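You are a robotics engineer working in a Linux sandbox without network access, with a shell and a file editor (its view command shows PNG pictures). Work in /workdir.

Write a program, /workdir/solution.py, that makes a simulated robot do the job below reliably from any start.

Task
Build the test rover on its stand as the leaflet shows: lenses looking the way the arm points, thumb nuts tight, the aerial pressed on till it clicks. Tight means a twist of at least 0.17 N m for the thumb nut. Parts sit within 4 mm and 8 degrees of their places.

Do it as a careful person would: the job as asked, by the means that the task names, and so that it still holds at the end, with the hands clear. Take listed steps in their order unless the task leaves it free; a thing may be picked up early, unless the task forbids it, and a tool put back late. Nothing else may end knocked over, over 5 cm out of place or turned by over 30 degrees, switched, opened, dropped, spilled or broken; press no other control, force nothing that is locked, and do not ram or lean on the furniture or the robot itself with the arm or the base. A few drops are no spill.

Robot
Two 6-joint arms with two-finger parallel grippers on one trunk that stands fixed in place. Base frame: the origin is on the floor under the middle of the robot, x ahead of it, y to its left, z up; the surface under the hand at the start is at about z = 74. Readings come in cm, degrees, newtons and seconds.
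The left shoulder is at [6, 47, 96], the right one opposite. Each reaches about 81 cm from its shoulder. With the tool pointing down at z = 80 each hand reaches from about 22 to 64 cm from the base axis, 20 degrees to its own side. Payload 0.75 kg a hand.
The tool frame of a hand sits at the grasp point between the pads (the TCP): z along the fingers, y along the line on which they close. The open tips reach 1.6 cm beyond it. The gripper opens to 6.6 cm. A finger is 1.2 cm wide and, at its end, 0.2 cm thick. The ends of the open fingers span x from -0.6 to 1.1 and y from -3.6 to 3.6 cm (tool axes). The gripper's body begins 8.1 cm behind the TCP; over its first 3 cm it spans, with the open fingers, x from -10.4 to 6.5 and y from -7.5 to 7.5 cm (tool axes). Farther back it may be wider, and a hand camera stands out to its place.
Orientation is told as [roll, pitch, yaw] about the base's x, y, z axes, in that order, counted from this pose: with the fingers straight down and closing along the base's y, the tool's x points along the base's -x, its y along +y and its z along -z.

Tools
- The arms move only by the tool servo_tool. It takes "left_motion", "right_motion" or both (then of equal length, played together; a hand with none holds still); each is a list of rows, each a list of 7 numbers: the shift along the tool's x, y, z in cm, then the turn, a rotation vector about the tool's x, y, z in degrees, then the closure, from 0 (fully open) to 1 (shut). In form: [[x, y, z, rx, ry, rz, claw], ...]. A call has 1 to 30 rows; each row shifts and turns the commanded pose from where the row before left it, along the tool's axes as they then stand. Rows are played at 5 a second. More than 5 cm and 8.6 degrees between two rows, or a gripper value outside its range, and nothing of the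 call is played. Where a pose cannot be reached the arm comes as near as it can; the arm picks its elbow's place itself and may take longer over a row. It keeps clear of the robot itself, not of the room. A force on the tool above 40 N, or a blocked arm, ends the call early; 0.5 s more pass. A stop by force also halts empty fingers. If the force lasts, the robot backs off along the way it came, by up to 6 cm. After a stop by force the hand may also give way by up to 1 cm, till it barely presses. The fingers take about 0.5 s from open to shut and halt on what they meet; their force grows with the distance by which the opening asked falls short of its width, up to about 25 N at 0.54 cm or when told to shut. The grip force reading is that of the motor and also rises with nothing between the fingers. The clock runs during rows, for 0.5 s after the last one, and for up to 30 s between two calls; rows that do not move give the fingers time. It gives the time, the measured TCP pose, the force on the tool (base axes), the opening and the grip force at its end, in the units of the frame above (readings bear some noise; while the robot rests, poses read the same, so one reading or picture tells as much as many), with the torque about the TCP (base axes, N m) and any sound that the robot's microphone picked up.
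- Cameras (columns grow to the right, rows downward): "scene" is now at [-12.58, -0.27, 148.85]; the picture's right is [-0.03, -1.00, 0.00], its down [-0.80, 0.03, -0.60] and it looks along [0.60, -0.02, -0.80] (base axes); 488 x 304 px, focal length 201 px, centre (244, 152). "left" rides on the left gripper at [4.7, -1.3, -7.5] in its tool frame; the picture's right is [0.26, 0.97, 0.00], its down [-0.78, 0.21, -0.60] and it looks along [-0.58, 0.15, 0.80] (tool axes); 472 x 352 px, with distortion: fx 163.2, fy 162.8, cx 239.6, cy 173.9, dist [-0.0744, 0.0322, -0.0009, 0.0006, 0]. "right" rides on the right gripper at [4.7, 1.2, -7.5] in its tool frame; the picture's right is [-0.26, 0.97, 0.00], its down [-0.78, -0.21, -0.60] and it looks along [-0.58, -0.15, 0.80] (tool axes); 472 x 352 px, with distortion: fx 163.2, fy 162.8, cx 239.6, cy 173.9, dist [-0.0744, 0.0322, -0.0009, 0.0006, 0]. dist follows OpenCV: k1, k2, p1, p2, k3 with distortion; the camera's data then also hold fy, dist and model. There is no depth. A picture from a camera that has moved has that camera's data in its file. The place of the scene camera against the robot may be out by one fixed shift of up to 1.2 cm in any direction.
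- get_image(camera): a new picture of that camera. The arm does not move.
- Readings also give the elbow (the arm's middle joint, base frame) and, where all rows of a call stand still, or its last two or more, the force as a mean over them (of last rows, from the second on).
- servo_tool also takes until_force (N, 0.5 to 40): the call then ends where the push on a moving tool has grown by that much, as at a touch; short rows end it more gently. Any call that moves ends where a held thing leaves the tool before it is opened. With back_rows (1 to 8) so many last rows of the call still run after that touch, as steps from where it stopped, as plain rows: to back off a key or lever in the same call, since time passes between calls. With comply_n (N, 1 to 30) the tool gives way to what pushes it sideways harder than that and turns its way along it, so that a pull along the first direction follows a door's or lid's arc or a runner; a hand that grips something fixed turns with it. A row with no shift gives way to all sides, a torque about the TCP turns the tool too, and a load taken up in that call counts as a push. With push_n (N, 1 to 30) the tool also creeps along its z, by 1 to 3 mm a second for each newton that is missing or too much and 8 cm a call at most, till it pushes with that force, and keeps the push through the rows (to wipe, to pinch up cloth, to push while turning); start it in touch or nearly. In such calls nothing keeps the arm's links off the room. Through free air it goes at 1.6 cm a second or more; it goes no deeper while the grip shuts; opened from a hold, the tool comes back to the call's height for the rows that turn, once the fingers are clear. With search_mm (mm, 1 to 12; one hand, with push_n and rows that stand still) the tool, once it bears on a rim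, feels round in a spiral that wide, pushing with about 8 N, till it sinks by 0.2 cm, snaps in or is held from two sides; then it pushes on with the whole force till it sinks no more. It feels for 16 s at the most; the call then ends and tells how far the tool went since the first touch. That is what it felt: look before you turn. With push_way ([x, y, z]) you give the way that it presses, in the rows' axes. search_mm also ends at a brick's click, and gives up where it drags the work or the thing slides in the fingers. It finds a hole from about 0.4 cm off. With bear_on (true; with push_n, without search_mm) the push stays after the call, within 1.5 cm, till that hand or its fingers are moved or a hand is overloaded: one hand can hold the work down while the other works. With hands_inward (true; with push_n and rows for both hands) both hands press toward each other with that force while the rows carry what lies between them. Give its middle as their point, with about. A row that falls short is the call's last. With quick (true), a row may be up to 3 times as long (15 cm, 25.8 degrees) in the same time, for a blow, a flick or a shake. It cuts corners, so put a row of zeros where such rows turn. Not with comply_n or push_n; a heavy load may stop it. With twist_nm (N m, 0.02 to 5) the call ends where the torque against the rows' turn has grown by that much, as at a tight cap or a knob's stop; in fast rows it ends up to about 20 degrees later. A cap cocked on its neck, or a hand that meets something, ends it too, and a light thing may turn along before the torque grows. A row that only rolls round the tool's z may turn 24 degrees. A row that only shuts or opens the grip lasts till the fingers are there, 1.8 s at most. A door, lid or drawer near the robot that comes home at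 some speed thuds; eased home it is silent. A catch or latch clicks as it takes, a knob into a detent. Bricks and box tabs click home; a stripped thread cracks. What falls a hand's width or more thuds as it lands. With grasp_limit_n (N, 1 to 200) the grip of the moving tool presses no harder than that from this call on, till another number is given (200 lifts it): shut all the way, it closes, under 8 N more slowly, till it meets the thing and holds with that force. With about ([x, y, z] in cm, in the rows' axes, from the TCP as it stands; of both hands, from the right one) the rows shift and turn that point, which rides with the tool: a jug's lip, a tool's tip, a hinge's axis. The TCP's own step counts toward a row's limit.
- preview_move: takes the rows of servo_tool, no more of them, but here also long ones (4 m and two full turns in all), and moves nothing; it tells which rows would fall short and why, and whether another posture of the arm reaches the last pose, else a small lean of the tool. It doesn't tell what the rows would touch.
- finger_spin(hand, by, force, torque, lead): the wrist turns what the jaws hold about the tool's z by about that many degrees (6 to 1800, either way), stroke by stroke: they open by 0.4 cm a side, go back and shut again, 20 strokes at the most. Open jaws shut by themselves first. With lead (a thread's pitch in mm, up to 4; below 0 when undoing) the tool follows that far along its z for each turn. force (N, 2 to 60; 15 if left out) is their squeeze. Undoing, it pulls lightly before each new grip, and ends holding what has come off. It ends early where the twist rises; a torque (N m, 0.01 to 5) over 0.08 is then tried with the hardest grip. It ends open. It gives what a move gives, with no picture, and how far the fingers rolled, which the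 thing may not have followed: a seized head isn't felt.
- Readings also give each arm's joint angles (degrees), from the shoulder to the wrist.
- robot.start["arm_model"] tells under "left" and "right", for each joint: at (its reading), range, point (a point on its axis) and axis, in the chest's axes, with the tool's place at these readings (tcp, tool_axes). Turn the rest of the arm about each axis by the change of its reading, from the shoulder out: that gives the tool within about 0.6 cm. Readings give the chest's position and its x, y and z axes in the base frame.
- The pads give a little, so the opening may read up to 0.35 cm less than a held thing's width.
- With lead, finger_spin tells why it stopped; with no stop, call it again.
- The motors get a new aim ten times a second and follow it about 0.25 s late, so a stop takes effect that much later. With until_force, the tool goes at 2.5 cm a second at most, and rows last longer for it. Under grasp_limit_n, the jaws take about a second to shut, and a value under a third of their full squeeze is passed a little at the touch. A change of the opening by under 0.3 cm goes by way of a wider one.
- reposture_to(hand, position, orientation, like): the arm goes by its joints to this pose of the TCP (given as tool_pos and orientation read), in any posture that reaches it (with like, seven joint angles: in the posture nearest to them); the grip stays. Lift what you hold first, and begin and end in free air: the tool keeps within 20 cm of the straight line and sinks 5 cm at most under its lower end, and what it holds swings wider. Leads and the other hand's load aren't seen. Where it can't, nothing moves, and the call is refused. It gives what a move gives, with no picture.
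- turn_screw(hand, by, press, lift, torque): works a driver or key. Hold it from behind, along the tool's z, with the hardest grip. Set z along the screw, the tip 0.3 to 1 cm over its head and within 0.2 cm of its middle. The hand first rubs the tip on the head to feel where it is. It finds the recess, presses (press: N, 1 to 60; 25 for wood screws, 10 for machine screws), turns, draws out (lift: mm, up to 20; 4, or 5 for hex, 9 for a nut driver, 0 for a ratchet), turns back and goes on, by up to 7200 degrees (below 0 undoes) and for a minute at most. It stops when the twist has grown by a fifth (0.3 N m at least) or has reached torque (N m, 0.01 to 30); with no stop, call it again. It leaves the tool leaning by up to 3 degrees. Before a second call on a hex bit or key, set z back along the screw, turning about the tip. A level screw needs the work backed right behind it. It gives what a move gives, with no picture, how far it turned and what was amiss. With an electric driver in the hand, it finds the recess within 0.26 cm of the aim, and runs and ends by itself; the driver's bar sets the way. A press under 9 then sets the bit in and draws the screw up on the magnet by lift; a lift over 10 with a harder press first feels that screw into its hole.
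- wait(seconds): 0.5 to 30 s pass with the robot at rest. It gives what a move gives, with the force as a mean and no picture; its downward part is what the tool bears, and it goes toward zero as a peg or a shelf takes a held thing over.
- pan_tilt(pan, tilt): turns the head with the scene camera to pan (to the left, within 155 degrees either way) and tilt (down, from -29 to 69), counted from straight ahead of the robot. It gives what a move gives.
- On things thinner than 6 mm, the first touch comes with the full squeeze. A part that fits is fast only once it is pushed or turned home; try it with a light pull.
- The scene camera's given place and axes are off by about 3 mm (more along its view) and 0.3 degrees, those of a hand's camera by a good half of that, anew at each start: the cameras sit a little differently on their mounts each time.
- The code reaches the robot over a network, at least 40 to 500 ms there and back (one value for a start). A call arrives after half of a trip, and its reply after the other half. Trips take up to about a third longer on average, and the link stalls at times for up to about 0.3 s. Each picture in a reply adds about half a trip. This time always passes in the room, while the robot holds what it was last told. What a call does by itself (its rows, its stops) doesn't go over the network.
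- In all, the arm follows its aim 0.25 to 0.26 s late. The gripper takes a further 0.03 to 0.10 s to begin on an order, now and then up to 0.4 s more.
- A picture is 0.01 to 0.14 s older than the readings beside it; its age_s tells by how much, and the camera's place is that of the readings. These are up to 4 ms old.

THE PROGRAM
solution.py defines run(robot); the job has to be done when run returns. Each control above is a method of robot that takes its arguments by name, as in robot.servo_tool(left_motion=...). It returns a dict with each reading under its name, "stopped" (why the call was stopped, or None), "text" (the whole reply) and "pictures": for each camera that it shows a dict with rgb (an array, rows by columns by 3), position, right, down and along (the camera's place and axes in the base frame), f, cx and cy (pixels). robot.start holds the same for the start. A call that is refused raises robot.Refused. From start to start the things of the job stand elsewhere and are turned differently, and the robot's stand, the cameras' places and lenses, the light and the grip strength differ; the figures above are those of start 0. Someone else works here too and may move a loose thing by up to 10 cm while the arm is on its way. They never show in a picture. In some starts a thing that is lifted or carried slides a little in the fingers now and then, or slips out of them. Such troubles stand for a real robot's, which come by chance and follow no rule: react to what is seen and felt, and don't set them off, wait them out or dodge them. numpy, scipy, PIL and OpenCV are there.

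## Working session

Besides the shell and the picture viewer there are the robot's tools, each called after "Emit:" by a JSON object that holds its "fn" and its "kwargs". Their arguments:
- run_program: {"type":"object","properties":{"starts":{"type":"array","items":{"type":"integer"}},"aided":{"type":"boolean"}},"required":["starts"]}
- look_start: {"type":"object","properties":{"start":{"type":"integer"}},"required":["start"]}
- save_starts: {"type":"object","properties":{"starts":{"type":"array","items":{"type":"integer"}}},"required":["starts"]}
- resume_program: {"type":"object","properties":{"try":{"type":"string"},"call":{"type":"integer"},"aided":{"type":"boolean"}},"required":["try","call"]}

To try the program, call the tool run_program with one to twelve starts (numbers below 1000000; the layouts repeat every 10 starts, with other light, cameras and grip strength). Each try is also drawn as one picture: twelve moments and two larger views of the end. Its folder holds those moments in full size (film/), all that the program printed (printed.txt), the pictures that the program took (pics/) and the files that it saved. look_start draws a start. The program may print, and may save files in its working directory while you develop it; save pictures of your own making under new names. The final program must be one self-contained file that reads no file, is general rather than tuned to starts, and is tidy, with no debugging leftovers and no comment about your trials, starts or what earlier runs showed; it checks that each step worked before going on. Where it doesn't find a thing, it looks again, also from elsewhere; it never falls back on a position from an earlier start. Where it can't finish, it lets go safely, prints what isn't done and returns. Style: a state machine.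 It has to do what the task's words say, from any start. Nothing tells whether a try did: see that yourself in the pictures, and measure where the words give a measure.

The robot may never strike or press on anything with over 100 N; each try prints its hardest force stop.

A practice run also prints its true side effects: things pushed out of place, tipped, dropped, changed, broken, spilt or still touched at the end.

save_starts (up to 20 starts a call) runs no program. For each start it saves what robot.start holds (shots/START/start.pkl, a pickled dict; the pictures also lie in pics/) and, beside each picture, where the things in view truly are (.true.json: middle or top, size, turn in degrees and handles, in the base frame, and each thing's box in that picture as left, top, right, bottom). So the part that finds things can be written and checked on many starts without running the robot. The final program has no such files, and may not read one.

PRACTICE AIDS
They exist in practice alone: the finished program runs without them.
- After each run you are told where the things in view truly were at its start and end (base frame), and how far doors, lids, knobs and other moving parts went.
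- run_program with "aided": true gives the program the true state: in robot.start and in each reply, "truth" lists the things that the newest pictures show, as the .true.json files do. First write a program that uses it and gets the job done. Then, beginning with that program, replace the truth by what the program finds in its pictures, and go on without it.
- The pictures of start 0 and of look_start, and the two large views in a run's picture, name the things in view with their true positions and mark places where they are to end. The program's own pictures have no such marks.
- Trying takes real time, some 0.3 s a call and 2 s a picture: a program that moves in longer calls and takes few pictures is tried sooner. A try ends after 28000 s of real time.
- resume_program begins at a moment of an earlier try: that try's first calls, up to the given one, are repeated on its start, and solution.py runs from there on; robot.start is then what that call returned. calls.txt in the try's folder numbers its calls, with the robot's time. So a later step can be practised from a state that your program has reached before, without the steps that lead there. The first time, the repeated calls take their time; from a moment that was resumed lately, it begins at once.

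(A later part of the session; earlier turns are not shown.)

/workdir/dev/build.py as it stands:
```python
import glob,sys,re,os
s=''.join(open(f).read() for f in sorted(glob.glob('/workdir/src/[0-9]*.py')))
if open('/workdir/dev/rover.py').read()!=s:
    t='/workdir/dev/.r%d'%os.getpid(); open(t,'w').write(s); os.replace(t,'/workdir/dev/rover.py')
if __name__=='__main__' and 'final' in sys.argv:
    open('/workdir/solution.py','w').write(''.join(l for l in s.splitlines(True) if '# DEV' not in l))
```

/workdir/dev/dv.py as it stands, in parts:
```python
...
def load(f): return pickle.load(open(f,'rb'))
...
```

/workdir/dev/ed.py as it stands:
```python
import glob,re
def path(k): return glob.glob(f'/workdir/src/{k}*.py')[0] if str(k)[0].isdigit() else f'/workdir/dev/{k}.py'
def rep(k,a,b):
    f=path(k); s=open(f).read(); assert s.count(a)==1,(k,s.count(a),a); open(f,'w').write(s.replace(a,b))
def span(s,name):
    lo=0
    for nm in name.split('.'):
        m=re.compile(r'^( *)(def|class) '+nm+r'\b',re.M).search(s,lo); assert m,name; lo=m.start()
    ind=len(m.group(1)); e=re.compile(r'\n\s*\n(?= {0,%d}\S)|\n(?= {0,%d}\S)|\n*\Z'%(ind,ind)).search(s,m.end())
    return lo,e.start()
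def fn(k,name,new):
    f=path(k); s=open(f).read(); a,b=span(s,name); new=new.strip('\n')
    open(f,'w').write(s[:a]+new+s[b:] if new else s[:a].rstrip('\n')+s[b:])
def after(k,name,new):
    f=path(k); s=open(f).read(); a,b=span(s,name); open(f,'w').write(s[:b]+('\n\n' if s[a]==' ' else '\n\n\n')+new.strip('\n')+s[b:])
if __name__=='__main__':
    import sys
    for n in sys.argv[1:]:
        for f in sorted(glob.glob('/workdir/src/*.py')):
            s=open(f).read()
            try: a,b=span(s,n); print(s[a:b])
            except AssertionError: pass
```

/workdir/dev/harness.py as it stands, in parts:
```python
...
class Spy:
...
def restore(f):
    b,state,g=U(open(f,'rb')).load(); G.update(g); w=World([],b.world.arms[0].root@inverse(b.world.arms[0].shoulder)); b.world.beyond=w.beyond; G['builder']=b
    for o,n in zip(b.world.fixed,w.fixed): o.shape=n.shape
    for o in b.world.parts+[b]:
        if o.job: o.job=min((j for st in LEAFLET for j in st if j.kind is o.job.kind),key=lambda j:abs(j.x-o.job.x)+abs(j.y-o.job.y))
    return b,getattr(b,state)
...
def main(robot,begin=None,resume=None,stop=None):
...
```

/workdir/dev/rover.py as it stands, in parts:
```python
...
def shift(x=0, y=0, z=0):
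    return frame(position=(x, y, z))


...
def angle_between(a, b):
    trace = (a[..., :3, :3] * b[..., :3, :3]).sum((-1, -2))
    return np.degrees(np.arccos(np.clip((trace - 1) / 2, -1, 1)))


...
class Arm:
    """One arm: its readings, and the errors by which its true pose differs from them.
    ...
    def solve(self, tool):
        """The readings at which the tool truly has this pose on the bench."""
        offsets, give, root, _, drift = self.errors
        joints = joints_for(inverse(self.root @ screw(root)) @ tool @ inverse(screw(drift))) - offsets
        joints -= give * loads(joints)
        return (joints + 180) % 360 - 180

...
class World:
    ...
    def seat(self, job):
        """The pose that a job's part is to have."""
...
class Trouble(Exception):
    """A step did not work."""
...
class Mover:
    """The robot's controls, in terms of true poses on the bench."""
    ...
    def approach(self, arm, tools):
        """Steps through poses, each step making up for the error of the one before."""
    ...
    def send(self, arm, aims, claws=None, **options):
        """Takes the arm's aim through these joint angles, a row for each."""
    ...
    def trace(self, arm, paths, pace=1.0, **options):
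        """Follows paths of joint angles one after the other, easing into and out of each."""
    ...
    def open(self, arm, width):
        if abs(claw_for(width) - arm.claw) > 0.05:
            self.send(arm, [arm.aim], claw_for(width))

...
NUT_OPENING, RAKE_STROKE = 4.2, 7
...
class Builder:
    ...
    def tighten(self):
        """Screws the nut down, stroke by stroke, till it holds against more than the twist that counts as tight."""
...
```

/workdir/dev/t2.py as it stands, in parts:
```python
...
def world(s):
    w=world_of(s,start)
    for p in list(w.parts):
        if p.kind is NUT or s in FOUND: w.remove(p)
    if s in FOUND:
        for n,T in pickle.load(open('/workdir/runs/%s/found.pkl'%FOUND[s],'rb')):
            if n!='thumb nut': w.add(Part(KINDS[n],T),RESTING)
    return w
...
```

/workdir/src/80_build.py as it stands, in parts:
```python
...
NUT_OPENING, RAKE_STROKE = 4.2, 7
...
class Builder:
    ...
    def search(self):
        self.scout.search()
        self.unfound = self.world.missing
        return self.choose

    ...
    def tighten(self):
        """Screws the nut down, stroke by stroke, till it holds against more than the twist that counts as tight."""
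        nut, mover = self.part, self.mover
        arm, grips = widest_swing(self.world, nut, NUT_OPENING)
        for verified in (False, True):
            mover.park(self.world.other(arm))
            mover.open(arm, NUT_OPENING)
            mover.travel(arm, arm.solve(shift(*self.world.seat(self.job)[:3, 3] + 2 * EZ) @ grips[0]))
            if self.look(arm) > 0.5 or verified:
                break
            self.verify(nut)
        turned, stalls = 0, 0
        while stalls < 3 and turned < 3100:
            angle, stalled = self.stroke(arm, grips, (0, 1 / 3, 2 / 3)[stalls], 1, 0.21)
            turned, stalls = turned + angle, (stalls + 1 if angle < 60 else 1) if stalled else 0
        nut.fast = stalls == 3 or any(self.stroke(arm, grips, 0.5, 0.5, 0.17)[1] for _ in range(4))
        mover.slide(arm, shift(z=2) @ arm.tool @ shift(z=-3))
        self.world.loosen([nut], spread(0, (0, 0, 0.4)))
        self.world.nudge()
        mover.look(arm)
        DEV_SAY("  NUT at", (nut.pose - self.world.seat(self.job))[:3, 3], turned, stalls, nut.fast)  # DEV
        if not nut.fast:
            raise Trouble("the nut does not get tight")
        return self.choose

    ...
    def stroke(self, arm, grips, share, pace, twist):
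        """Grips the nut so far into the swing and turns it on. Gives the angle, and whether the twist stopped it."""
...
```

```bash
cd /workdir/dev; cat > e_.py <<'E'
from ed import *
rep('80','''        turned, stalls = 0, 0
        while stalls < 3 and turned < 3100:
            angle, stalled = self.stroke(arm, grips, (0, 1 / 3, 2 / 3)[stalls], 1, 0.21)
            turned, stalls = turned + angle, (stalls + 1 if angle < 60 else 1) if stalled else 0
        nut.fast = stalls == 3 or any(self.stroke(arm, grips, 0.5, 0.5, 0.17)[1] for _ in range(4))
''','''        turned, borne = 0, []
        while len(borne) < 3 and turned < 3100:
            angle, twist = self.stroke(arm, grips, len(borne) * len(grips) // 3, 10 if borne else len(grips))
            turned, borne = turned + angle, (borne if angle < 60 else []) + [twist] if twist else []
        if len(borne) < 3 or min(borne) < 1.1 * TIGHT:
            borne = [self.stroke(arm, grips, len(grips) // 3, 10, brisk=True)[1] for _ in range(4)]
        nut.fast = max(borne) >= TIGHT
''')
rep('80','turned, stalls, nut.fast)  # DEV','turned, borne, nut.fast)  # DEV')
fn('80','Builder.stroke','''    def stroke(self, arm, grips, first, count, brisk=False):
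        """Turns the nut through a part of the swing. Gives the angle, and the twist that the nut bore, if it stalled.

        The twist tried is one that the fingers can bring at their squeeze; a brisk stroke brings more."""
        mover, tools = self.mover, shift(*self.world.seat(self.job)[:3, 3]) @ grips
        back = np.linspace(angle_between(grips, arm.tool).argmin(), first, 12).round().astype(int)
        over = arm.solve(shift(z=1.8) @ tools[back])
        mover.trace(arm, [np.array([arm.joints, over[0]]), over], (0.5, 2.5), quick=True)
        mover.approach(arm, [shift(z=height) @ tools[first] for height in (0.8, 0)])
        mover.send(arm, [arm.aim], 1)
        if abs(arm.width - NUT.holds[0].width) > 0.5:
            raise Trouble("the grip missed")
        twist = TIGHT if brisk else min(0.21, 0.0062 * mover.reply[arm.side + "_grasp_force"])
        try:
            mover.trace(arm, [arm.solve(tools[first:][:count])], 2.4 if brisk else 1, twist_nm=twist, quick=brisk)
            twist = 0
        except Stopped as stop:
            twist = twist if "torque" in str(stop) else 0.01
        angle = 6 * (angle_between(grips, arm.tool).argmin() - first)
        DEV_SAY("  stroke", first, angle, len(grips), twist, (arm.tool - tools[first + angle // 6])[:3, 3], arm.width, mover.reply[arm.side + "_moment"], (mover.reply["stopped"] or "")[10:90])  # DEV
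        mover.open(arm, NUT_OPENING)
        return angle, twist
''')
E
./py e_.py; grep -n "NUT_OPENING =" ../src/*; grep -h "stroke" ../runs/04[123]_*/printed.txt | grep True | sed 's/.*hand): //' | cut -c1-30 | sort | uniq -c; cat ../src/80_build.py
```

```text
      6 the held thing left the tool; 
     94 the torque grew by the amount 


# ---------------------------------------------------------------- the state machine

NUT_OPENING, RAKE_STROKE = 4.2, 7
MOST_TROUBLES = 7
# What a part is taken for.
FIT, ASIDE, RAKE = range(3)


class Builder:
    """Each state is a method that does one step and gives the next state."""

    def __init__(self, robot):
        self.robot = robot
        self.world = World([Arm(side, robot.start) for side in ("left", "right")], shift(-55, 0, -MAT_HEIGHT))
        self.mover = Mover(robot, self.world)
        self.scout = Scout(self.mover)
        self.job = self.part = self.route = self.stranded = None
        self.purpose, self.troubles, self.toppling, self.unfound, self.located = FIT, Counter(), [], 0, False

    def run(self, state):
        while state:
            try:
                state = state()
            except (Trouble, ValueError, self.robot.Refused):
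                DEV_TROUBLE(__import__("sys").exc_info()[1])  # DEV
                self.troubles[self.task] += 1
                excess = self.troubles[self.task] - MOST_TROUBLES
                state = self.recover if excess < 5 else self.let_go if excess < 8 else self.report

    # ---- bookkeeping

    @property
    def task(self):
        """What a trouble counts against."""
        return self.part if self.part and self.purpose != FIT else self.job

    def route_to_seat(self, part, job, regrips=3):
        return Planner(self.world, part, shift(z=job.kind.proud) @ self.world.seat(job) @ job.kind.twins).route(regrips)

    def route_aside(self, part):
        """The way to a free holder or, failing that, to a place on the mat where it can be taken again."""
        ghosts = [self.world.ghost(job) for job in self.world.open_jobs()]
        found = [Planner(self.world, part, vacant(self.world, part, part.kind.homes), ghosts).route(0)]
        for room, regrips in ((3.5, 0), (2, 0), (1, 0), (1.5, 3)):
            if found[-1][0] > 20:
                found.append(Planner(self.world, part, resting_poses(self.world, part, room, ghosts), ghosts).route(regrips))
        return min(found, key=lambda way: way[0])

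    def route_to_rake(self):
        starts = rake_line(self.world, self.stranded)
        planner = Planner(self.world, self.part, starts @ MAST.twins)
        planner.costs[1:] += Planner(self.world, self.part, starts @ shift(RAKE_STROKE) @ MAST.twins).costs[1:] / 2
        return planner.route()

    def first_of(self, parts, jobs):
        """Shares out parts among jobs. The hardest goes first, while the easy seats can still serve as holders."""
        costs = np.array([[min(self.route_to_seat(part, job, 0)[0], 20) if part.kind is job.kind else 999
                           for job in jobs] for part in parts])
        blocks = np.array([[clearance([self.world.ghost(job)], carry(part.pose, part.shape.edges), 0, 2) < 1.5
                            for job in jobs] for part in parts])
        hindered = blocks.sum(0) > blocks

        def urgency(pair):
            part, job = parts[pair[0]], jobs[pair[1]]
            far = norm(self.world.seat(job)[:3, 3] - part.centre) / 10 + self.world.seat(job)[0, 3] / 5
            balancing = part.kind is LEG and part.pose[2, 2] > 0.98 and part.pose[2, 3] < 7.8
            return (costs[pair] < 999, -(part.moves // 3), not hindered[pair], blocks[pair[0]].any(), balancing,
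                    costs[pair] + far - 5 * self.troubles[job] - 8 * part.moves)

        row, column = max(zip(*linear_sum_assignment(costs + 30 * hindered * blocks.any(1)[:, None])), key=urgency)
        return parts[row], jobs[column]

    def begin(self, part, purpose):
        self.part, self.purpose = part, purpose
        part.moves += 1
        return self.plan if part.kind.at_home(part.pose) and part.moves == 1 else self.inspect

    # ---- states

    def locate(self):
        """Finds the bench with the scene camera, once the arms are out of its sight."""
        for arm in self.world.arms:
            self.mover.park(arm)
        for pan, tilt in ((0, 53), (-15, 48), (15, 48), (0, 60), (0, 40)):
            self.robot.pan_tilt(pan=pan, tilt=tilt)
            base = find_bench(self.robot.get_image(camera="scene")["pictures"]["scene"], self.world.fixed)
            if base is not None:
                self.world.place(base)
                self.located = True
                return self.survey
        print("The stand was not found.")
        return self.report

    def survey(self):
        """Learns the arms' errors from the sight of the stand, and finds the parts."""
        for arm in self.world.arms:
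            if self.scout.face(np.array([-6, 0, 2]), 34, (), [arm]):
                self.mover.look(arm)
        for _ in range(2):
            self.scout.search()
        self.toppling = unsteady(self.world)
        return self.begin(self.toppling.pop(0), ASIDE) if self.toppling else self.choose

    def choose(self):
        """Takes a job of the first open step, after clearing away what would hinder it."""
        self.part = None
        jobs = [job for step in self.world.open_steps()[:1] for job in step if self.troubles[job] < MOST_TROUBLES]
        if (not jobs or jobs[0].kind is DECK) and not all(part.reviewed for part in self.world.fitted):
            return self.review
        if not jobs:
            return self.finish
        for part in self.world.fitted:
            if part.job in jobs:
                self.part, self.job = part, part.job
                return self.tighten
        self.job = jobs[0]
        self.scout.follow_up()
        if self.world.missing > self.unfound:
            return self.search
        self.unfound = self.world.missing
        for part in sorted(self.world.loose, key=lambda part: part.moves):
            if part.moves < 4 and in_the_way(self.world, part):
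                return self.begin(part, ASIDE)
        parts = [part for part in self.world.loose if any(part.kind is job.kind for job in jobs)]
        if not parts:
            self.troubles[self.job] += 2
            return self.search
        part, self.job = self.first_of(parts, jobs)
        return self.begin(part, FIT)

    def search(self):
        self.scout.search()
        self.unfound = self.world.missing
        return self.choose

    def inspect(self):
        if not self.scout.inspect(self.part):
            raise Trouble("the part is not where it was")
        return self.plan

    def plan(self):
        part, held = self.part, self.world.holder(self.part)
        if self.purpose == FIT and not held and part.kind is not WHIP and self.world.sits(part, self.job):
            part.job = self.job
            return self.choose
        if self.purpose == RAKE:
            _, self.route = self.route_to_rake()
        else:
            _, self.route = self.route_to_seat(part, self.job) if self.purpose == FIT else self.route_aside(part)
        if part.kind is NUT and not held and part.centre[0] > 6 and abs(part.centre[1]) < 14 and part.pushes < 8:
            for mast in self.world.loose if part.shunned or not self.route else ():
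                if mast.kind is MAST:
                    self.stranded, part.shunned = part, []
                    return self.begin(mast, RAKE)
        if not self.route:
            part.dead_ends += 1
            if held and self.purpose == RAKE:
                self.purpose = ASIDE
            raise Trouble("no way to bring it there")
        if not held:
            return self.pick
        last = (self.fit, self.set_down, self.rake)[self.purpose]
        return {AIR: self.hand_over, REST: self.set_down, SEAT: last}[self.route[0].station.role]

    def pick(self):
        arm = self.route[0].arm
        self.mover.park(self.world.other(arm))
        self.take(self.route[0])
        depth = Descent(self.mover, arm, self.part.pose).depth
        tools = frame(position=np.linspace(lift_for(self.world, self.part, self.part.pose) * EZ, (depth + HOVER) * EZ)) @ arm.tool
        clear = next((tool for tool in tools if strain(arm.solve(tool)) < np.inf), tools[-1])
        if depth:
            self.mover.draw(arm, depth - 0.4)
        self.mover.slide(arm, clear)
        if depth and (clear - arm.tool)[2, 3] > 1.3:
            self.mover.draw(arm, (clear - arm.tool)[2, 3] - 0.4)
        self.watch(arm)
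        while self.toppling:
            self.scout.inspect(self.toppling.pop())
        return self.plan

    def hand_over(self):
        (giver, _, _, station), stage = self.route[:2]
        self.mover.park(stage.arm)
        self.mover.travel(giver, giver.solve(station.pose @ giver.grip))
        self.watch(giver)
        self.take(stage)
        self.mover.open(giver, giver.width + PLAY + 0.3)
        self.mover.slide(giver, giver.tool @ shift(z=-STAND_OFF))
        self.mover.park(giver)
        self.watch(stage.arm)
        return self.plan

    def set_down(self):
        arm, _, _, station = self.route[0]
        if station.role == REST:
            self.part.shunned.append(arm.grip)
            self.troubles[self.task] += 0.4
        self.lower(arm, station.pose)
        if self.release(arm) < 0.55:
            self.part.misses = 2
        return self.choose if station.role == SEAT else self.inspect if self.part.misses else self.plan

    def rake(self):
        """Pushes a nut that no hand can get at along the back of the stand, with the foot of the mast."""
        (arm, _, _, station), nut, mover = self.route[0], self.stranded, self.mover
        way = rake_line(self.world, nut)[:3, 0]
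        mover.park(self.world.other(arm))
        mover.travel(arm, arm.solve(shift(z=7) @ station.pose @ arm.grip))
        if not nut.pushes:
            self.post_lookout(arm)
        for height in (2.5, 0):
            self.watch(arm)
            mover.park(self.world.other(arm))
            mover.slide(arm, shift(z=height + 0.5) @ station.pose @ arm.grip)
        mover.approach(arm, [station.pose @ arm.grip] * 2)
        mover.slide(arm, shift(*RAKE_STROKE * way) @ station.pose @ arm.grip, 0.12)
        mover.slide(arm, shift(*8 * EZ - way) @ arm.tool)
        nut.pose, nut.pushes = shift(*(RAKE_STROKE - 1) * way) @ nut.pose, nut.pushes + 1
        if not self.scout.inspect(nut) or nut.pushes >= 8 or pick_cost(self.world, nut, nut.pose) < 8 + 1.5 * nut.pushes:
            self.purpose = ASIDE
        return self.plan

    def fit(self):
        self.lower(self.route[0].arm, self.route[0].station.pose)
        return self.click if self.part.kind is WHIP else self.check

    def click(self):
        """Presses the aerial on, harder and harder, till it clicks."""
        for _ in range(7):
            self.mover.press(self.world.holder(self.part), self.part.centre, 3)
            if self.mover.clicked:
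                self.part.fast = True
                return self.check
        raise Trouble("it does not click")

    def check(self):
        self.part.job, self.part.reviewed = self.job, self.part.kind in (DECK, NUT)
        if self.release(self.world.holder(self.part)) < 0.55 or not self.world.sits(self.part, self.job):
            self.verify(self.part)
        return self.choose

    def review(self):
        """Looks over what is fitted, before the deck covers it and at the end."""
        parts, views = [part for part in self.world.fitted if not part.reviewed], []
        for part in parts:
            self.world.loosen([part], spread(1, 0.08))
        for y in (7, -7):
            views += self.scout.view(np.array([0, y, 9]), 24, views)
        for part in parts:
            self.job, part.reviewed = part.job, True
            if part.kind is WHIP and not self.mover.clicked:
                part.job, part.fast = None, False
            elif part.misses or not self.world.sits(part, part.job):
                self.verify(part)
        return self.choose

    def tighten(self):
        """Screws the nut down, stroke by stroke, till it holds against more than the twist that counts as tight."""
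        nut, mover = self.part, self.mover
        arm, grips = widest_swing(self.world, nut, NUT_OPENING)
        for verified in (False, True):
            mover.park(self.world.other(arm))
            mover.open(arm, NUT_OPENING)
            mover.travel(arm, arm.solve(shift(*self.world.seat(self.job)[:3, 3] + 2 * EZ) @ grips[0]))
            if self.look(arm) > 0.5 or verified:
                break
            self.verify(nut)
        turned, borne = 0, []
        while len(borne) < 3 and turned < 3100:
            angle, twist = self.stroke(arm, grips, len(borne) * len(grips) // 3, 10 if borne else len(grips))
            turned, borne = turned + angle, (borne if angle < 60 else []) + [twist] if twist else []
        if len(borne) < 3 or min(borne) < 1.1 * TIGHT:
            borne = [self.stroke(arm, grips, len(grips) // 3, 10, brisk=True)[1] for _ in range(4)]
        nut.fast = max(borne) >= TIGHT
        mover.slide(arm, shift(z=2) @ arm.tool @ shift(z=-3))
        self.world.loosen([nut], spread(0, (0, 0, 0.4)))
        self.world.nudge()
        mover.look(arm)
        DEV_SAY("  NUT at", (nut.pose - self.world.seat(self.job))[:3, 3], turned, borne, nut.fast)  # DEV
        if not nut.fast:
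            raise Trouble("the nut does not get tight")
        return self.choose

    def recover(self):
        """Gets the hands clear, and goes on with what they still hold."""
        holder = self.world.holder(self.part)
        if holder and holder.width < max(self.part.kind.thinnest - 0.35, 0.03):
            holder.part, holder, self.part.misses = None, None, 2
        for arm in sorted(self.world.arms, key=lambda arm: arm is holder):
            self.mover.withdraw(arm)
        self.world.nudge()
        self.world.loosen([self.world.stand] + self.world.fitted, SHOVED / 10)
        if not holder:
            return self.choose if self.located else self.locate
        if self.troubles[self.task] >= MOST_TROUBLES:
            self.purpose = ASIDE
        self.watch(holder)
        return self.plan

    def let_go(self):
        """Lets a part that can be brought nowhere down till it rests."""
        arm = self.world.holder(self.part)
        if arm:
            Descent(self.mover, arm, shift(z=-30) @ self.part.pose).sink(0, 0.3)
            self.release(arm)
        return self.finish

    def finish(self):
        for arm in self.world.arms:
            self.mover.park(arm)
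        return self.report

    def report(self):
        for name, count in Counter(job.kind.name for step in self.world.open_steps() for job in step).items():
            print(f"Not done: {count} x {name}")

    # ---- handling

    def opening(self, tool, width):
        """The widest opening for which there is room on the way to a grip."""
        widths = np.minimum(width + np.array([PLAY, 1.7, 2.4, 3.4]), WIDE_OPEN)
        tools = tool @ frame(position=np.outer((0, -1.5, -3, -STAND_OFF), EZ))
        gaps = hand_gaps(self.world.obstacles(), tools[:, None], widths, 0.8).min(0)
        return widths[gaps > gaps.max() - 0.05][-1]

    def backing(self, *contours):
        """How well pictures bear out the part's pose."""
        backings, counts = zip((0.6, 8), *(contour.backing(self.part) if contour else (0, 99) for contour in contours))
        return np.average(backings, weights=np.minimum(counts, 80))

    def look(self, arm):
        return self.backing(self.mover.look(arm))

    def post_lookout(self, arm):
        """Brings the other hand to where its camera sees the held part from a new side."""
        before = [eye.frames(eye.joints)[2][:3, 3] for eye in self.world.arms]
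        for distance in (16, 19, 23, 28):
            if self.scout.face(self.part.pose[:3, 3], distance, before, [self.world.other(arm)]):
                break

    def watch(self, arm, pushed=False):
        """Looks at what the hand holds, which may have slid or swung in the fingers. A lookout looks too."""
        before, eyes = arm.grip, [eye for eye in (arm, self.world.other(arm)) if eye is arm or not eye.parked]
        self.world.loosen([self.part], arm.slack(4 if pushed else 1.5, 0.25))
        seen = [contour for contour in map(self.mover.look, eyes) if contour and contour.backing(self.part)[1] > 10]
        if seen and self.backing(*seen) < 0.68 and self.scout.find_in_hand(arm, seen):
            self.world.restart(self.part, arm.slack())
            seen = list(map(self.mover.look, eyes))
        self.part.proven |= self.backing(*seen) > 0.75
        if angle_between(before, arm.grip) > 12:
            raise Trouble("it has turned in the fingers")

    def take(self, stage):
        arm, part, mover = stage.arm, self.part, self.mover
        giver = self.world.holder(part)
        mover.open(arm, stage.width + 1.5 if giver else self.opening(part.pose @ stage.grip, stage.width))
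        mover.travel(arm, arm.solve(part.pose @ stage.grip @ shift(z=-STAND_OFF)))
        part.shunned.append(stage.grip)
        for backs in ((4.2, 2.8), (1.7, 0.7, 0)):
            self.world.loosen([part], NUDGED)
            if self.look(arm) < 0.5:
                raise Trouble("the part is not where it was")
            mover.approach(arm, [part.pose @ stage.grip @ shift(z=-back) for back in backs])
        mover.send(arm, [arm.aim] * 5, np.r_[np.linspace(arm.claw, claw_for(stage.width - 0.4), 4)[1:], 1, 1])
        if not max(stage.width - 0.6, 0.03) < arm.width < stage.width + 0.3:
            raise Trouble("the grip missed")
        part.shunned.pop()
        if giver:
            giver.part = None
        off = twist_between(np.eye(4), inverse(part.pose @ stage.grip) @ arm.tool, np.zeros(3))
        arm.part, arm.grip = part, stage.grip @ screw(off * (0, 1, 0, 1, 0, 1))
        self.world.restart(part, arm.slack())

    def lower(self, arm, pose):
        """Brings the held part over a place and down into it, feeling for the hole where it meets the rim."""
        mover, way = self.mover, Descent(self.mover, arm, pose)
        mover.park(self.world.other(arm))
        lift = lift_for(self.world, self.part, way.target)
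        hovers = arm.solve(np.array([way.tool_at(height) for height in (max(lift, way.depth + 3), lift)]))
        mover.travel(arm, hovers[int(np.isinf(strain(hovers[0])))])
        self.watch(arm)
        if way.height > way.depth + 3.5:
            mover.slide(arm, way.tool_at(way.depth + 2.8))
        mover.approach(arm, [way.tool_at(way.depth + height) for height in (HOVER, 1.6)])
        if way.depth:
            self.post_lookout(arm)
        self.watch(arm)
        for attempt in range(12):
            way.sink(way.depth - 0.6, way.give if way.depth else 0.3)
            if not way.depth and way.height < 0.4 + 0.4 * attempt:
                return
            self.world.nudge(0.25)
            self.watch(arm, way.lag > 0.15)
            if way.height < way.depth - 0.35 and self.push_home(way):
                return
            way.missed()
            if attempt % 3 == 1 and way.depth:
                self.post_lookout(arm)
            if attempt % 3 == 1 or self.part.kind is HEAD:
                self.world.nudge(0.25)
                self.watch(arm)
        self.part.shunned.append(arm.grip)
        raise Trouble("it does not go in")

    def push_home(self, way):
        """Takes a part that has entered its hole to the bottom, shaking it where it binds. Tells whether it is there."""
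        for _ in range(3):
            way.sink(-0.3, way.give + 0.15)
            if way.height > 0.15:
                self.mover.wiggle(way.arm)
            self.world.nudge()
            self.watch(way.arm, True)
            if not 0.22 < way.height < way.depth - 0.3:
                break
            way.ease(shift(z=way.height) @ way.target @ way.arm.grip)
        return way.height < min(way.depth - 0.3, 0.4)

    def release(self, arm):
        """Lets go and draws back. Gives how well a picture bears out that the part has stayed."""
        part, mover = self.part, self.mover
        arm.part = None
        self.world.restart(part, spread(2, 0.15))
        self.world.nudge()
        mover.relax(arm)
        mover.park(self.world.other(arm))
        mover.open(arm, self.opening(arm.tool, arm.width + 0.2))
        back = straight(arm, arm.tool, arm.tool @ shift(z=-STAND_OFF))
        if self.world.room(arm, back[2:], 1).min() > -0.05:
            mover.trace(arm, [back], 0.3)
        else:
            mover.withdraw(arm)
        return self.look(arm)

    def verify(self, part):
        """Looks at a fitted part from two sides, and then afresh, before it counts as loose again."""
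        self.world.loosen([part], spread(2, 0.15))
        views, part.misses = [], 1
        for distance in (21, 23):
            views += self.scout.view(part.centre, distance, views)
        if (part.misses or not self.world.sits(part, part.job)) and not (self.scout.inspect(part) and self.world.sits(part, part.job)):
            part.job, part.fast = None, not part.kind.proud
            raise Trouble("it does not sit")

    def stroke(self, arm, grips, first, count, brisk=False):
        """Turns the nut through a part of the swing. Gives the angle, and the twist that the nut bore, if it stalled.

        The twist tried is one that the fingers can bring at their squeeze; a brisk stroke brings more."""
        mover, tools = self.mover, shift(*self.world.seat(self.job)[:3, 3]) @ grips
        back = np.linspace(angle_between(grips, arm.tool).argmin(), first, 12).round().astype(int)
        over = arm.solve(shift(z=1.8) @ tools[back])
        mover.trace(arm, [np.array([arm.joints, over[0]]), over], (0.5, 2.5), quick=True)
        mover.approach(arm, [shift(z=height) @ tools[first] for height in (0.8, 0)])
        mover.send(arm, [arm.aim], 1)
        if abs(arm.width - NUT.holds[0].width) > 0.5:
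            raise Trouble("the grip missed")
        twist = TIGHT if brisk else min(0.21, 0.0062 * mover.reply[arm.side + "_grasp_force"])
        try:
            mover.trace(arm, [arm.solve(tools[first:][:count])], 2.4 if brisk else 1, twist_nm=twist, quick=brisk)
            twist = 0
        except Stopped as stop:
            twist = twist if "torque" in str(stop) else 0.01
        angle = 6 * (angle_between(grips, arm.tool).argmin() - first)
        DEV_SAY("  stroke", first, angle, len(grips), twist, (arm.tool - tools[first + angle // 6])[:3, 3], arm.width, mover.reply[arm.side + "_moment"], (mover.reply["stopped"] or "")[10:90])  # DEV
        mover.open(arm, NUT_OPENING)
        return angle, twist


def run(robot):
    builder = Builder(robot)
    builder.run(builder.locate)
DEV_TROUBLE = DEV_SAY = print  # DEV
```

```bash
cd /workdir/dev; grep -n "NUT_OPENING, \|TIGHT" ../src/80_build.py; python3 - <<'E'
import glob,re
for f in sorted(glob.glob('/workdir/runs/04[0123]_*/printed.txt')):
    out=[];tot=0
    for l in open(f):
        m=re.search(r'stroke (\d+) (-?\d+) (\d+) (True|False)',l)
        if m:
            tot+=int(m[2])
            if m[4]=='True': out.append('%d%s'%(tot,'L' if 'left the' in l else ''))
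        if 'NUT at' in l: print(f[14:26],out,l.split('NUT at')[1].strip()); out=[];tot=0
E
```

```text
5:NUT_OPENING, RAKE_STROKE = 4.2, 7
275:        if len(borne) < 3 or min(borne) < 1.1 * TIGHT:
277:        nut.fast = max(borne) >= TIGHT
459:        twist = TIGHT if brisk else min(0.21, 0.0062 * mover.reply[arm.side + "_grasp_force"])
041_start143 ['2196', '2214', '2232'] [ 0.04 -0.05 -0.08] 2232 3 True
041_start143 ['564', '2196', '2364L', '2508L', '2532', '2532'] [-0.01 -0.06 -0.01] 2532 3 True
041_start150 ['2424', '2448', '2472'] [-0.03  0.    0.01] 2472 3 True
041_start150 ['2202', '2202', '2220'] [-0.01 -0.04 -0.07] 2220 3 True
041_start155 ['2208', '2310', '2322', '2322'] [-0.02 -0.05 -0.  ] 2322 3 True
041_start155 ['2184', '2208', '2208'] [-0.04  0.02  0.  ] 2208 3 True
041_start156 ['2196', '2304', '2304', '2310'] [-0.01  0.   -0.03] 2310 3 True
041_start156 ['2364', '2544', '2730', '2736', '2742'] [ 0.    0.02 -0.05] 2742 3 True
042_start148 ['2352', '2370', '2388'] [ 0.01  0.03 -0.1 ] 2388 3 True
042_start148 ['2220', '2232', '2250'] [-0.04 -0.    0.  ] 2250 3 True
042_start149 ['2190', '2196', '2208'] [-0.01 -0.02  0.06] 2208 3 True
042_start149 ['2208', '2208', '2208'] [-0.04 -0.01  0.09] 2208 3 True
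042_start152 ['2334', '2340', '2400', '2406', '2472', '2580', '2772', '2868', '2934', '3042', '3150'] [ 0.01 -0.01  0.01] 3108 0 True
042_start152 ['2388', '2562', '2730L', '2748', '2802'] [ 0.01 -0.04 -0.01] 2802 3 True
042_start157 ['2442', '2490', '2598', '2796', '3000', '3078', '3258'] [ 0.03 -0.   -0.04] 3258 0 True
043_start160 ['2676', '2838L', '3000L'] [ 0.02 -0.02 -0.14] 3168 0 False
043_start160 ['2550L'] [-0.01 -0.01 -0.09] 3126 0 False
043_start160 ['816', '882', '948', '1218', '1488', '1554', '2028', '2400', '2466', '3078', '3234'] [-0.02 -0.02 -0.09] 3144 0 True
043_start161 ['2178', '2178', '2190'] [ 0.06 -0.03 -0.02] 2190 3 True
043_start164 ['2226', '2238', '2256'] [ 0.04 -0.02  0.02] 2256 3 True
043_start164 ['2448', '2466', '2484'] [0.01 0.   0.08] 2484 3 True
043_start167 ['2202', '2202', '2262', '2268', '2268'] [ 0.02 -0.03 -0.06] 2268 3 True
043_start167 ['2442', '2496', '2706', '2976', '3228'] [-0.03 -0.01 -0.02] 3156 0 True
```

```bash
cd /workdir/dev; cat > e_.py <<'E'
from ed import *
rep('80','''            twist = twist if "torque" in str(stop) else 0.01
''','''            if not re.search("torque grew|left the tool", str(stop)):
                raise
''')
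rep('80','NUT_OPENING, RAKE_STROKE = 4.2, 7\n','TIGHT = 0.17\nNUT_OPENING, RAKE_STROKE = 4.2, 7\n')
E
./py e_.py; ./py build.py; cat ../src/75_move.py ../src/78_scout.py
```

```text
# ---------------------------------------------------------------- moving


class Stopped(Trouble):
    """The robot has ended a motion early."""


def claw_for(width):
    return float(np.clip(0.988 - width / 6.76, 0, 1))


def straight(arm, start, end):
    """Joint angles along the straight way between two poses of the tool."""
    twists = np.outer(np.linspace(0, 1, 10), twist_between(start, end, start[:3, 3]))
    path = arm.solve(screw(twists, start[:3, 3]) @ start)
    if abs(np.diff(path, axis=0)).max() > 25:
        raise Trouble("out of reach")
    return path


class Mover:
    """The robot's controls, in terms of true poses on the bench."""

    def __init__(self, robot, world):
        self.robot, self.world, self.reply, self.clicked = robot, world, None, False

    def call(self, arm, control, **arguments):
        self.reply = getattr(self.robot, control)(**arguments)
        text = self.reply["text"]
        for sound in re.findall("snap|click|pop", " ".join(re.findall("heard:.*", text))):
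            self.clicked = sound != "pop"
        for each in self.world.arms:
            each.read(self.reply)
        self.world.follow_hands()
        if self.reply["stopped"] or "stopped in row" in text or "out of reach" in text:
            arm.aim, arm.strays = arm.joints, np.inf
            if arm.part and "left the tool" in text:
                arm.part.misses, arm.part = 2, None
            raise Stopped(self.reply["stopped"] or "the arm fell short")

    def aim_at(self, arm, aim):
        """Gives the joints this very aim. Rows are relative, and let it stray a little with each call."""
        aim = np.clip(aim, *JOINT_ENDS)
        tool = arm.shoulder @ links(aim)[2]
        angles = Rotation.from_matrix(tool[:3, :3] * (-1, 1, -1)).as_euler("xyz", degrees=True)
        try:
            self.call(arm, "reposture_to", hand=arm.side, position=tool[:3, 3].tolist(), orientation=angles.tolist(),
                      like=np.insert(aim * arm.mirror, 2, 0).tolist())
            arm.aim, arm.strays = aim, 0
        except self.robot.Refused:
            DEV_SAY("REFUSED", aim, __import__("sys").exc_info()[1])  # DEV
            if arm.part and not self.world.other(arm).parked:
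                self.park(self.world.other(arm))
                self.aim_at(arm, aim)
            else:
                self.send(arm, [aim])

    def step(self, arm, tool):
        """A short and exact motion. A joint that goes on the same way keeps the lag that friction has given it."""
        change = arm.solve(tool) - arm.joints
        if abs(change).max() > 35 or abs(np.clip(change, *JOINT_ENDS - arm.joints) - change).max() > 1:
            raise Trouble("out of reach")
        before = np.zeros(6) if arm.strays else arm.heading
        arm.heading = np.where(abs(change) > 0.04, np.sign(change), before)
        onward = (arm.heading == before) & (before != 0)
        self.aim_at(arm, np.where(onward, arm.aim + change, arm.aim_for(arm.joints + change, arm.heading)))

    def approach(self, arm, tools):
        """Steps through poses, each step making up for the error of the one before."""
        for tool in tools[:-1]:
            self.step(arm, tool)
        for allowed in (0.45, 0.55, 0.7):
            self.step(arm, tools[-1])
            if norm((arm.tool - tools[-1])[:3, 3]) < allowed:
                return
        raise Trouble("something is in the way")

    def draw(self, arm, height):
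        """Pulls a held part straight up out of its hole, shaking it where it binds."""
        start, lag = arm.tool, 0
        self.relax(arm)
        for _ in range(16):
            before = (arm.tool - start)[2, 3]
            if before > height:
                return
            self.step(arm, shift(z=before + 0.7) @ start)
            lag = max(lag + before + 0.55 - (arm.tool - start)[2, 3], 0)
            if lag > 0.6:
                self.wiggle(arm)
                self.relax(arm)
                lag = 0
        raise Trouble("it is stuck")

    def send(self, arm, aims, claws=None, **options):
        """Takes the arm's aim through these joint angles, a row for each."""
        aims, rows = np.vstack([arm.aim, np.clip(aims, *JOINT_ENDS)]), []
        claws = np.broadcast_to(arm.claw if claws is None else claws, len(aims) - 1)
        poses, longest = links(aims)[2], 2.95 if options.get("quick") else 0.98
        for step, claw in zip(inverse(poses[:-1]) @ poses[1:], claws):
            twist = twist_between(np.eye(4), step, np.zeros(3))
            count = 1 + int(max(norm(twist[3:]) / 5, np.degrees(norm(twist[:3])) / 8.6) / longest)
            rows += [np.r_[twist[3:] @ rotation_by(twist[:3] * n / count) / count, np.degrees(twist[:3]) / count,
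                           claw].tolist() for n in range(count)]
        arm.aim, arm.claw, arm.strays = aims[-1], claws[-1], arm.strays + 1
        for first in range(0, len(rows), 30):
            self.call(arm, "servo_tool", **{arm.side + "_motion": rows[first:first + 30]}, **options)

    def trace(self, arm, paths, pace=1.0, **options):
        """Follows paths of joint angles one after the other, easing into and out of each."""
        joints = [arm.joints[None]]
        for path, pace in zip(paths, np.broadcast_to(pace, len(paths))):
            poses = links(path)[2]
            lengths = np.r_[0, np.maximum(norm(np.diff(poses[:, :3, 3], axis=0), axis=1) / 4,
                                          angle_between(poses[1:], poses[:-1]) / 8).cumsum()] / pace
            speeds = np.ones(int(lengths[-1]) + 2)
            speeds[[0, -1]] = 0.4
            marks = speeds.cumsum() * lengths[-1] / speeds.sum()
            joints.append(np.transpose([np.interp(marks, lengths, column) for column in path.T]))
        joints = np.vstack(joints)
        changes = joints[1:] - joints[np.maximum(np.arange(len(joints) - 1) - 1, 0)]
        changes[-1] = joints[-1] - paths[-1][len(paths[-1]) // 2]
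        self.send(arm, arm.aim_for(joints[1:], changes), **options)

    def travel(self, arm, joints):
        if arm.strays > 12:
            self.relax(arm)
        stops = [arm.joints] + free_path(self.world, arm, np.clip(joints, *JOINT_ENDS))
        self.trace(arm, [np.linspace(a, b, 20) for a, b in zip(stops, stops[1:])])

    def slide(self, arm, tool, pace=0.3):
        """Moves the tool along a straight line."""
        self.trace(arm, [straight(arm, arm.tool, tool)], pace)

    def relax(self, arm):
        """Aims at where the arm is, so that it pushes on nothing."""
        arm.heading = np.zeros(6)
        self.aim_at(arm, arm.aim_for(arm.joints, 0))

    def press(self, arm, point, newtons):
        """Leans straight down on a point with this much more force."""
        torques = -newtons / 100 * np.degrees(arm.sway(1, point)[5, :6])
        self.aim_at(arm, arm.aim + torques / STIFFNESS)

    def wiggle(self, arm, radius=0.7, turns=3):
        """Lets the wrist lead the tool round in a spiral, out and back in."""
        angles = np.arange(1, 6 * turns + 1) * np.pi / 3
        sizes = np.degrees(radius / HAND) * np.sin(angles / turns / 2) ** 2
        swing = np.zeros((len(angles), 6))
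        swing[:, 3] = sizes * np.cos(angles) / max(np.sin(np.radians(arm.joints[4])), 0.4)
        swing[:, 4] = sizes * np.sin(angles)
        swing[:, 5] = 2 * sizes * np.sin(1.5 * angles)
        self.send(arm, arm.aim + swing)

    def open(self, arm, width):
        if abs(claw_for(width) - arm.claw) > 0.05:
            self.send(arm, [arm.aim], claw_for(width))

    def park(self, arm):
        if not arm.parked:
            self.travel(arm, np.r_[PARKED[:5], arm.joints[5]])

    def withdraw(self, arm):
        """Takes a hand that is among things the way that clears them best."""
        if not arm.part and arm.claw > 0.95:
            self.open(arm, arm.width + PLAY)
        if self.world.room(arm, arm.joints[None], 3)[0] < 1.5:
            back = -arm.tool[:3, 2]
            ways = unit([EZ, back, EZ + back] if arm.part else [back, EZ + back, EZ])
            paths = np.clip(arm.solve(frame(position=ways[:, None] * np.c_[:6]) @ arm.tool), *JOINT_ENDS)
            gaps = np.array([self.world.room(arm, path[1:], 3) for path in paths])
            merits = gaps.mean(1) + 4 * np.minimum(gaps.min(1), 0.2) - abs(paths - arm.joints).max((1, 2)) / 100
            self.trace(arm, [paths[np.argmax(merits - (0, 0.2, 0.4))]], 0.3)

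    def look(self, arm):
        picture = self.robot.get_image(camera=arm.side)["pictures"][arm.side]
        return self.world.observe(arm, self.world.view_from(arm, picture))


class Descent:
    """The way of a held part down into a place. A seat on the rover may move with each picture.

    It keeps the odds of where the hole truly is, which fall wherever the part has met the rim.
    """

    OFFSETS = np.mgrid[-12:13, -12:13].reshape(2, -1).T / 20
    CATCHES = np.exp(-(cdist(OFFSETS, OFFSETS) / 0.13) ** 4)

    def __init__(self, mover, arm, pose):
        self.mover, self.world, self.arm, self.part, self.pose = mover, mover.world, arm, arm.part, pose
        kind = self.part.kind
        self.job = next((job for job in self.world.open_jobs(kind) if self.world.sits(Part(kind, pose), job)), None)
        self.depth = kind.depth if self.job or kind.at_home(pose) else 0
        self.odds = np.exp(-(norm(self.OFFSETS, axis=1) / 0.2) ** 1.5)
        self.likeliest, self.touches = self.odds.argmax(), []
        self.lag, self.under_way = 0, False

    @property
    def target(self):
        return shift(z=self.part.kind.proud) @ self.world.nearest_seat(self.job, self.pose) if self.job else self.pose

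    @property
    def height(self):
        return (self.part.pose - self.target)[2, 3]

    @property
    def give(self):
        """How far the aim may run on past a touch, before the push would turn the part in the fingers."""
        tool = self.arm.tool
        lever = abs(np.cross((self.part.pose - tool)[:3, 3], EZ) @ tool[:3, 1])
        return np.clip(1.2 / (lever + 0.1), 0.3, 0.9)

    def tool_at(self, height):
        return shift(*self.OFFSETS[self.likeliest], height) @ self.target @ self.arm.grip

    def sink(self, floor, give):
        """Steps down to a height, or till something holds the part back by `give`.

        The soft arm slips sideways where it is held back, so the next step leans against that.
        """
        gearing, held_back = self.arm.sway(1, self.part.pose[:3, 3])[3:, :6], 0
        slip = gearing / STIFFNESS @ gearing[2]
        for _ in range(70):
            before = self.height
            if before < floor or self.lag > give:
                break
            stride = 0.28 if -0.6 < before - self.depth < 0.5 else 0.42
            free = self.lag < 0.15 and before > self.depth - 0.05
            self.mover.step(self.arm, self.tool_at(before - stride) if free
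                            else shift(*-held_back * slip[:2] / slip[2], -stride) @ self.arm.tool)
            held_back = max(stride - (before - self.height), -self.lag) * self.under_way
            self.lag, self.under_way = self.lag + held_back, True
            if self.lag > 0.15:
                self.touches.append((self.part.pose - self.target)[:2, 3])
            elif free:
                self.lag /= 2

    def ease(self, tool):
        """Takes the push off by going to this pose."""
        self.mover.relax(self.arm)
        self.mover.step(self.arm, tool)
        self.lag, self.under_way = 0, False

    def missed(self):
        now = (self.part.pose - self.target)[:2, 3]
        spots = [now + touch - self.touches[-1] for touch in self.touches] + [now]
        self.odds *= 1 - 0.8 * self.CATCHES[cdist(spots, self.OFFSETS).argmin(1)].max(0)
        self.odds *= 1 - 0.3 * self.CATCHES[self.likeliest]
        self.likeliest, self.touches = (self.odds @ self.CATCHES).argmax(), []
        self.ease(shift(z=max(self.depth - self.height, 0) + 1.2) @ self.arm.tool)


class Scout:
    """Looks for parts with the hands' cameras, and adds them to the world."""

    BY_SIZE = CHASSIS, DECK, WING, LEG, BATTERY, COMPUTER, CORER, DISH, MAST, WHIP, HEAD, NUT
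    # Places on the bench to look at, and from how far.
    ROUND = ((-21, 16, 31), (-21, 40, 31), (-8, 45, 31), (7.5, 39, 26), (7.5, 27, 26), (-8, 22, 31), (8, 8, 28),
             (-10, 2, 31), (-21, -10, 31), (-8, -22, 31), (8, -10, 28), (6, -38, 31), (-8, -45, 31), (-21, -38, 31))

    def __init__(self, mover):
        self.mover, self.world, self.hints = mover, mover.world, []

    def face(self, point, distance, before, arms):
        """Turns a hand's camera on a point, away from the places before. Gives the arm, or None."""
        def effort(arm):
            return norm(arm.root[:3, 3] - point) + 0.3 * norm(arm.tool[:3, 3] - point)

        for arm in sorted(arms, key=effort):
            goal = vantage(self.world, arm, point, distance, before)
            if goal is not None:
                if not self.world.other(arm).part:
                    self.mover.park(self.world.other(arm))
                self.mover.travel(arm, goal)
                if not arm.part:
                    self.mover.open(arm, WIDE_OPEN)
                return arm
        return None

    def view(self, point, distance, before=()):
        """A list with the contour of one new view of a point, or an empty one."""
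        for farther in (0, 4, 9):
            arm = self.face(point, distance + farther, [contour.view.centre for contour in before], self.world.arms)
            if arm:
                return list(filter(None, [self.mover.look(arm)]))
        return []

    def admit(self, part, sighting):
        part.pose, part.misses, part.proven = sighting.pose, 0, False
        self.world.add(part, 4 * sighting.doubt + spread(0.5, 0.05))

    def search(self):
        if self.world.missing:
            self.sweep()
            self.follow_up()

    def sweep(self):
        """Looks over the whole bench for all that is missing."""
        views = [view for x, y, distance in self.ROUND for view in self.view(RANDOM.normal((x, y, 1), (0.2, 1.5, 0)), distance)]
        evidence = [Evidence(seen.view, self.world.obstacles()) for seen in views]
        for kind in self.BY_SIZE if views else ():
            while self.world.lacks(kind):
                sighting = sight(kind, evidence)
                part = sighting and Part(kind, sighting.pose)
                if part and not (sighting.sure and sighting.backing > (0.9 if kind is NUT else 0.7)):
                    self.hints.append(part)
                if not (part and sighting.sure):
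                    break
                self.admit(part, sighting)
                for each in evidence:
                    each.cover(part)

    def follow_up(self):
        """Looks closely where a part was half seen, and where one that was known is no longer seen."""
        self.hints += [part for part in self.world.parts if part.misses > 1 and not part.job]
        while self.hints:
            hint = self.hints.pop(0)
            if hint in self.world.parts or self.world.lacks(hint.kind):
                self.inspect(hint)

    def inspect(self, part):
        """Looks afresh, from several sides, for a part near the place that it had. Tells whether it is found."""
        if part in self.world.parts:
            self.world.remove(part)
        views, evidence, sighting = [], [], None
        for distance in (18, 16, 17, 30) if part.kind is NUT else (24, 25, 27, 33):
            near = sighting and sighting.sure
            views += self.view(carry(sighting.pose if near else part.pose, part.shape.middle), distance, views)
            evidence += [Evidence(seen.view, self.world.obstacles()) for seen in views[len(evidence):]]
            if len(views) > 1:
                sighting = sight(part.kind, evidence, [part.pose, sighting.pose] if near else [part.pose])
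                if sighting and sighting.sure and sighting.backing > (0.73 if near else 0.8 + (sighting.pose[2, 2] < 0.9)):
                    break
        if sighting and sighting.sure:
            self.admit(part, sighting)
        return part in self.world.parts

    def find_in_hand(self, arm, views):
        """Tries other ways in which the part may lie between the fingers. Tells whether one fits better."""
        part, evidence = arm.part, [Evidence(seen.view, self.world.obstacles(arm.part)) for seen in views]
        pads = arm.tool @ inverse(PAD) @ shift(z=0.6)
        slips = RANDOM.normal(0, (0.03, 0.5, 0.06, 0.4, 0.02, 0.5), (3000, 6)) * RANDOM.uniform(0.2, 1.5, (3000, 1))
        poses = pads @ screw(slips) @ inverse(pads) @ part.pose
        poses = distinct(part.kind, poses[np.argsort(-evidence[0].quick_scores(part.shape, poses))], 4, 8)
        poses = poses if part.proven else [*poses, *flipped(part.shape, part.pose)]
        kept, *others = (examine(part.kind, pose, spread(3, 0.15), evidence) for pose in (part.pose, *poses))
        best = max(others, key=lambda sighting: sighting.score)
        if best.backing < max(kept.backing + 0.1, 0.6) or best.score < kept.score:
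            return False
        part.pose, arm.grip = best.pose, inverse(best.pose) @ arm.tool
        return True
```

```bash
cd /workdir/dev; cat > ../solution.py <<'E'
import sys; sys.path.insert(0,'/workdir/dev')
from harness import *
def run(robot):
    G['most']=18; G['until']=4200
    main(robot)
E
cat > t4.py <<'E'
from harness import *
import pickle
d=pickle.load(open('/workdir/runs/044_start160/p060.pkl','rb'))
class Fake:
    Refused=KeyError
    def __init__(s): s.start=None; s.n=0
    def __getattr__(s,k):
        def f(**a):
            r=dict(s.rep); r['pictures']={'right':d['pic'],'left':d['pic']}; r['stopped']=None; r['text']=''; r['right_grasp_force']=22
            if 'twist_nm' in a:
                s.n+=1; print(len(a['right_motion']),np.round(a['right_motion'],1)[:6,5],{k:v for k,v in a.items() if 'motion' not in k})
                if s.n>3: r['stopped']='stopped in row 3 (right hand): the torque grew by the amount asked'
            return r
        return f
fk=Fake(); G['robot']=Spy(fk)
b,_=restore('/workdir/runs/044_start160/ck_0179_tighten.pkl'); fk.rep=b.mover.reply
def rd(s,r): s.joints=s.aim; s.width=2.4
Arm.read=rd
Mover.approach=lambda s,a,t:s.send(a,[a.solve(t[-1])])
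os.chdir('/workdir/tmp'); print(b.tighten())
E
./py t4.py | cut -c1-200 | tail -40
```

```text
[181 312s 0s]     travel right [  26   43   57   -6   81 -163] dq [ 0.   -0.71 -0.   -0.07  0.01  0.  ]
[182 312s 0s]     look 60 right 0.66 cam 0.2 0.09 0.93/49 moved [-0.1  -0.1  -0.   -0.01 -0.   -0.  ] 
30 [3.6 7.9 8.  8.  8.  8. ] {'twist_nm': 0.1364, 'quick': False}
5 [8.  8.  7.9 7.9 3.5] {'twist_nm': 0.1364, 'quick': False}
[187 312s 0s]   stroke 0 270 46 0 [0.42 0.   1.92] 2.4 [0.07, -0.07, 0.02] 
30 [3.6 7.9 8.  8.  8.  8. ] {'twist_nm': 0.1364, 'quick': False}
5 [8.  8.  7.9 7.9 3.5] {'twist_nm': 0.1364, 'quick': False}
[193 312s 0s] STOPPED stopped in row 3 (right hand): the torque grew by the amount asked
[193 312s 0s]   stroke 0 270 46 0.1364 [0.42 0.   1.92] 2.4 [0.07, -0.07, 0.02]  row 3 (right hand): the torque grew by the amount asked
8 [3.7 8.  8.  8.  8.  8. ] {'twist_nm': 0.1364, 'quick': False}
[198 312s 0s] STOPPED stopped in row 3 (right hand): the torque grew by the amount asked
[198 312s 0s]   stroke 15 54 46 0.1364 [0.52 0.04 1.41] 2.4 [0.07, -0.07, 0.02]  row 3 (right hand): the torque grew by the amount asked
8 [3.7 8.  8.  7.9 7.9 7.9] {'twist_nm': 0.1364, 'quick': False}
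[203 312s 0s] STOPPED stopped in row 3 (right hand): the torque grew by the amount asked
[203 312s 0s]   stroke 30 54 46 0.1364 [0.4  0.01 1.86] 2.4 [0.07, -0.07, 0.02]  row 3 (right hand): the torque grew by the amount asked
4 [ 8.2 19.4 19.3  7.7] {'twist_nm': 0.17, 'quick': True}
[208 312s 0s] STOPPED stopped in row 3 (right hand): the torque grew by the amount asked
[208 312s 0s]   stroke 15 54 46 0.17 [0.52 0.04 1.41] 2.4 [0.07, -0.07, 0.02]  row 3 (right hand): the torque grew by the amount asked
4 [ 8.2 19.4 19.3  7.7] {'twist_nm': 0.17, 'quick': True}
[213 312s 0s] STOPPED stopped in row 3 (right hand): the torque grew by the amount asked
[213 312s 0s]   stroke 15 54 46 0.17 [0.52 0.04 1.41] 2.4 [0.07, -0.07, 0.02]  row 3 (right hand): the torque grew by the amount asked
4 [ 8.2 19.4 19.3  7.7] {'twist_nm': 0.17, 'quick': True}
[218 312s 0s] STOPPED stopped in row 3 (right hand): the torque grew by the amount asked
[218 312s 0s]   stroke 15 54 46 0.17 [0.52 0.04 1.41] 2.4 [0.07, -0.07, 0.02]  row 3 (right hand): the torque grew by the amount asked
4 [ 8.2 19.4 19.3  7.7] {'twist_nm': 0.17, 'quick': True}
[223 312s 0s] STOPPED stopped in row 3 (right hand): the torque grew by the amount asked
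[223 312s 0s]   stroke 15 54 46 0.17 [0.52 0.04 1.41] 2.4 [0.07, -0.07, 0.02]  row 3 (right hand): the torque grew by the amount asked
[226 312s 0s]     look 61 right 0.66 cam 0.1 0.02 0.94/50 moved [-0.    0.1  -0.    0.   -0.01 -0.01] 
[226 312s 0s]   NUT at [-0.    0.02  0.51] 648 [0.17, 0.17, 0.17, 0.17] True
<bound method Builder.choose of <rover.Builder object at 0x7f5cb686cd70>>
```

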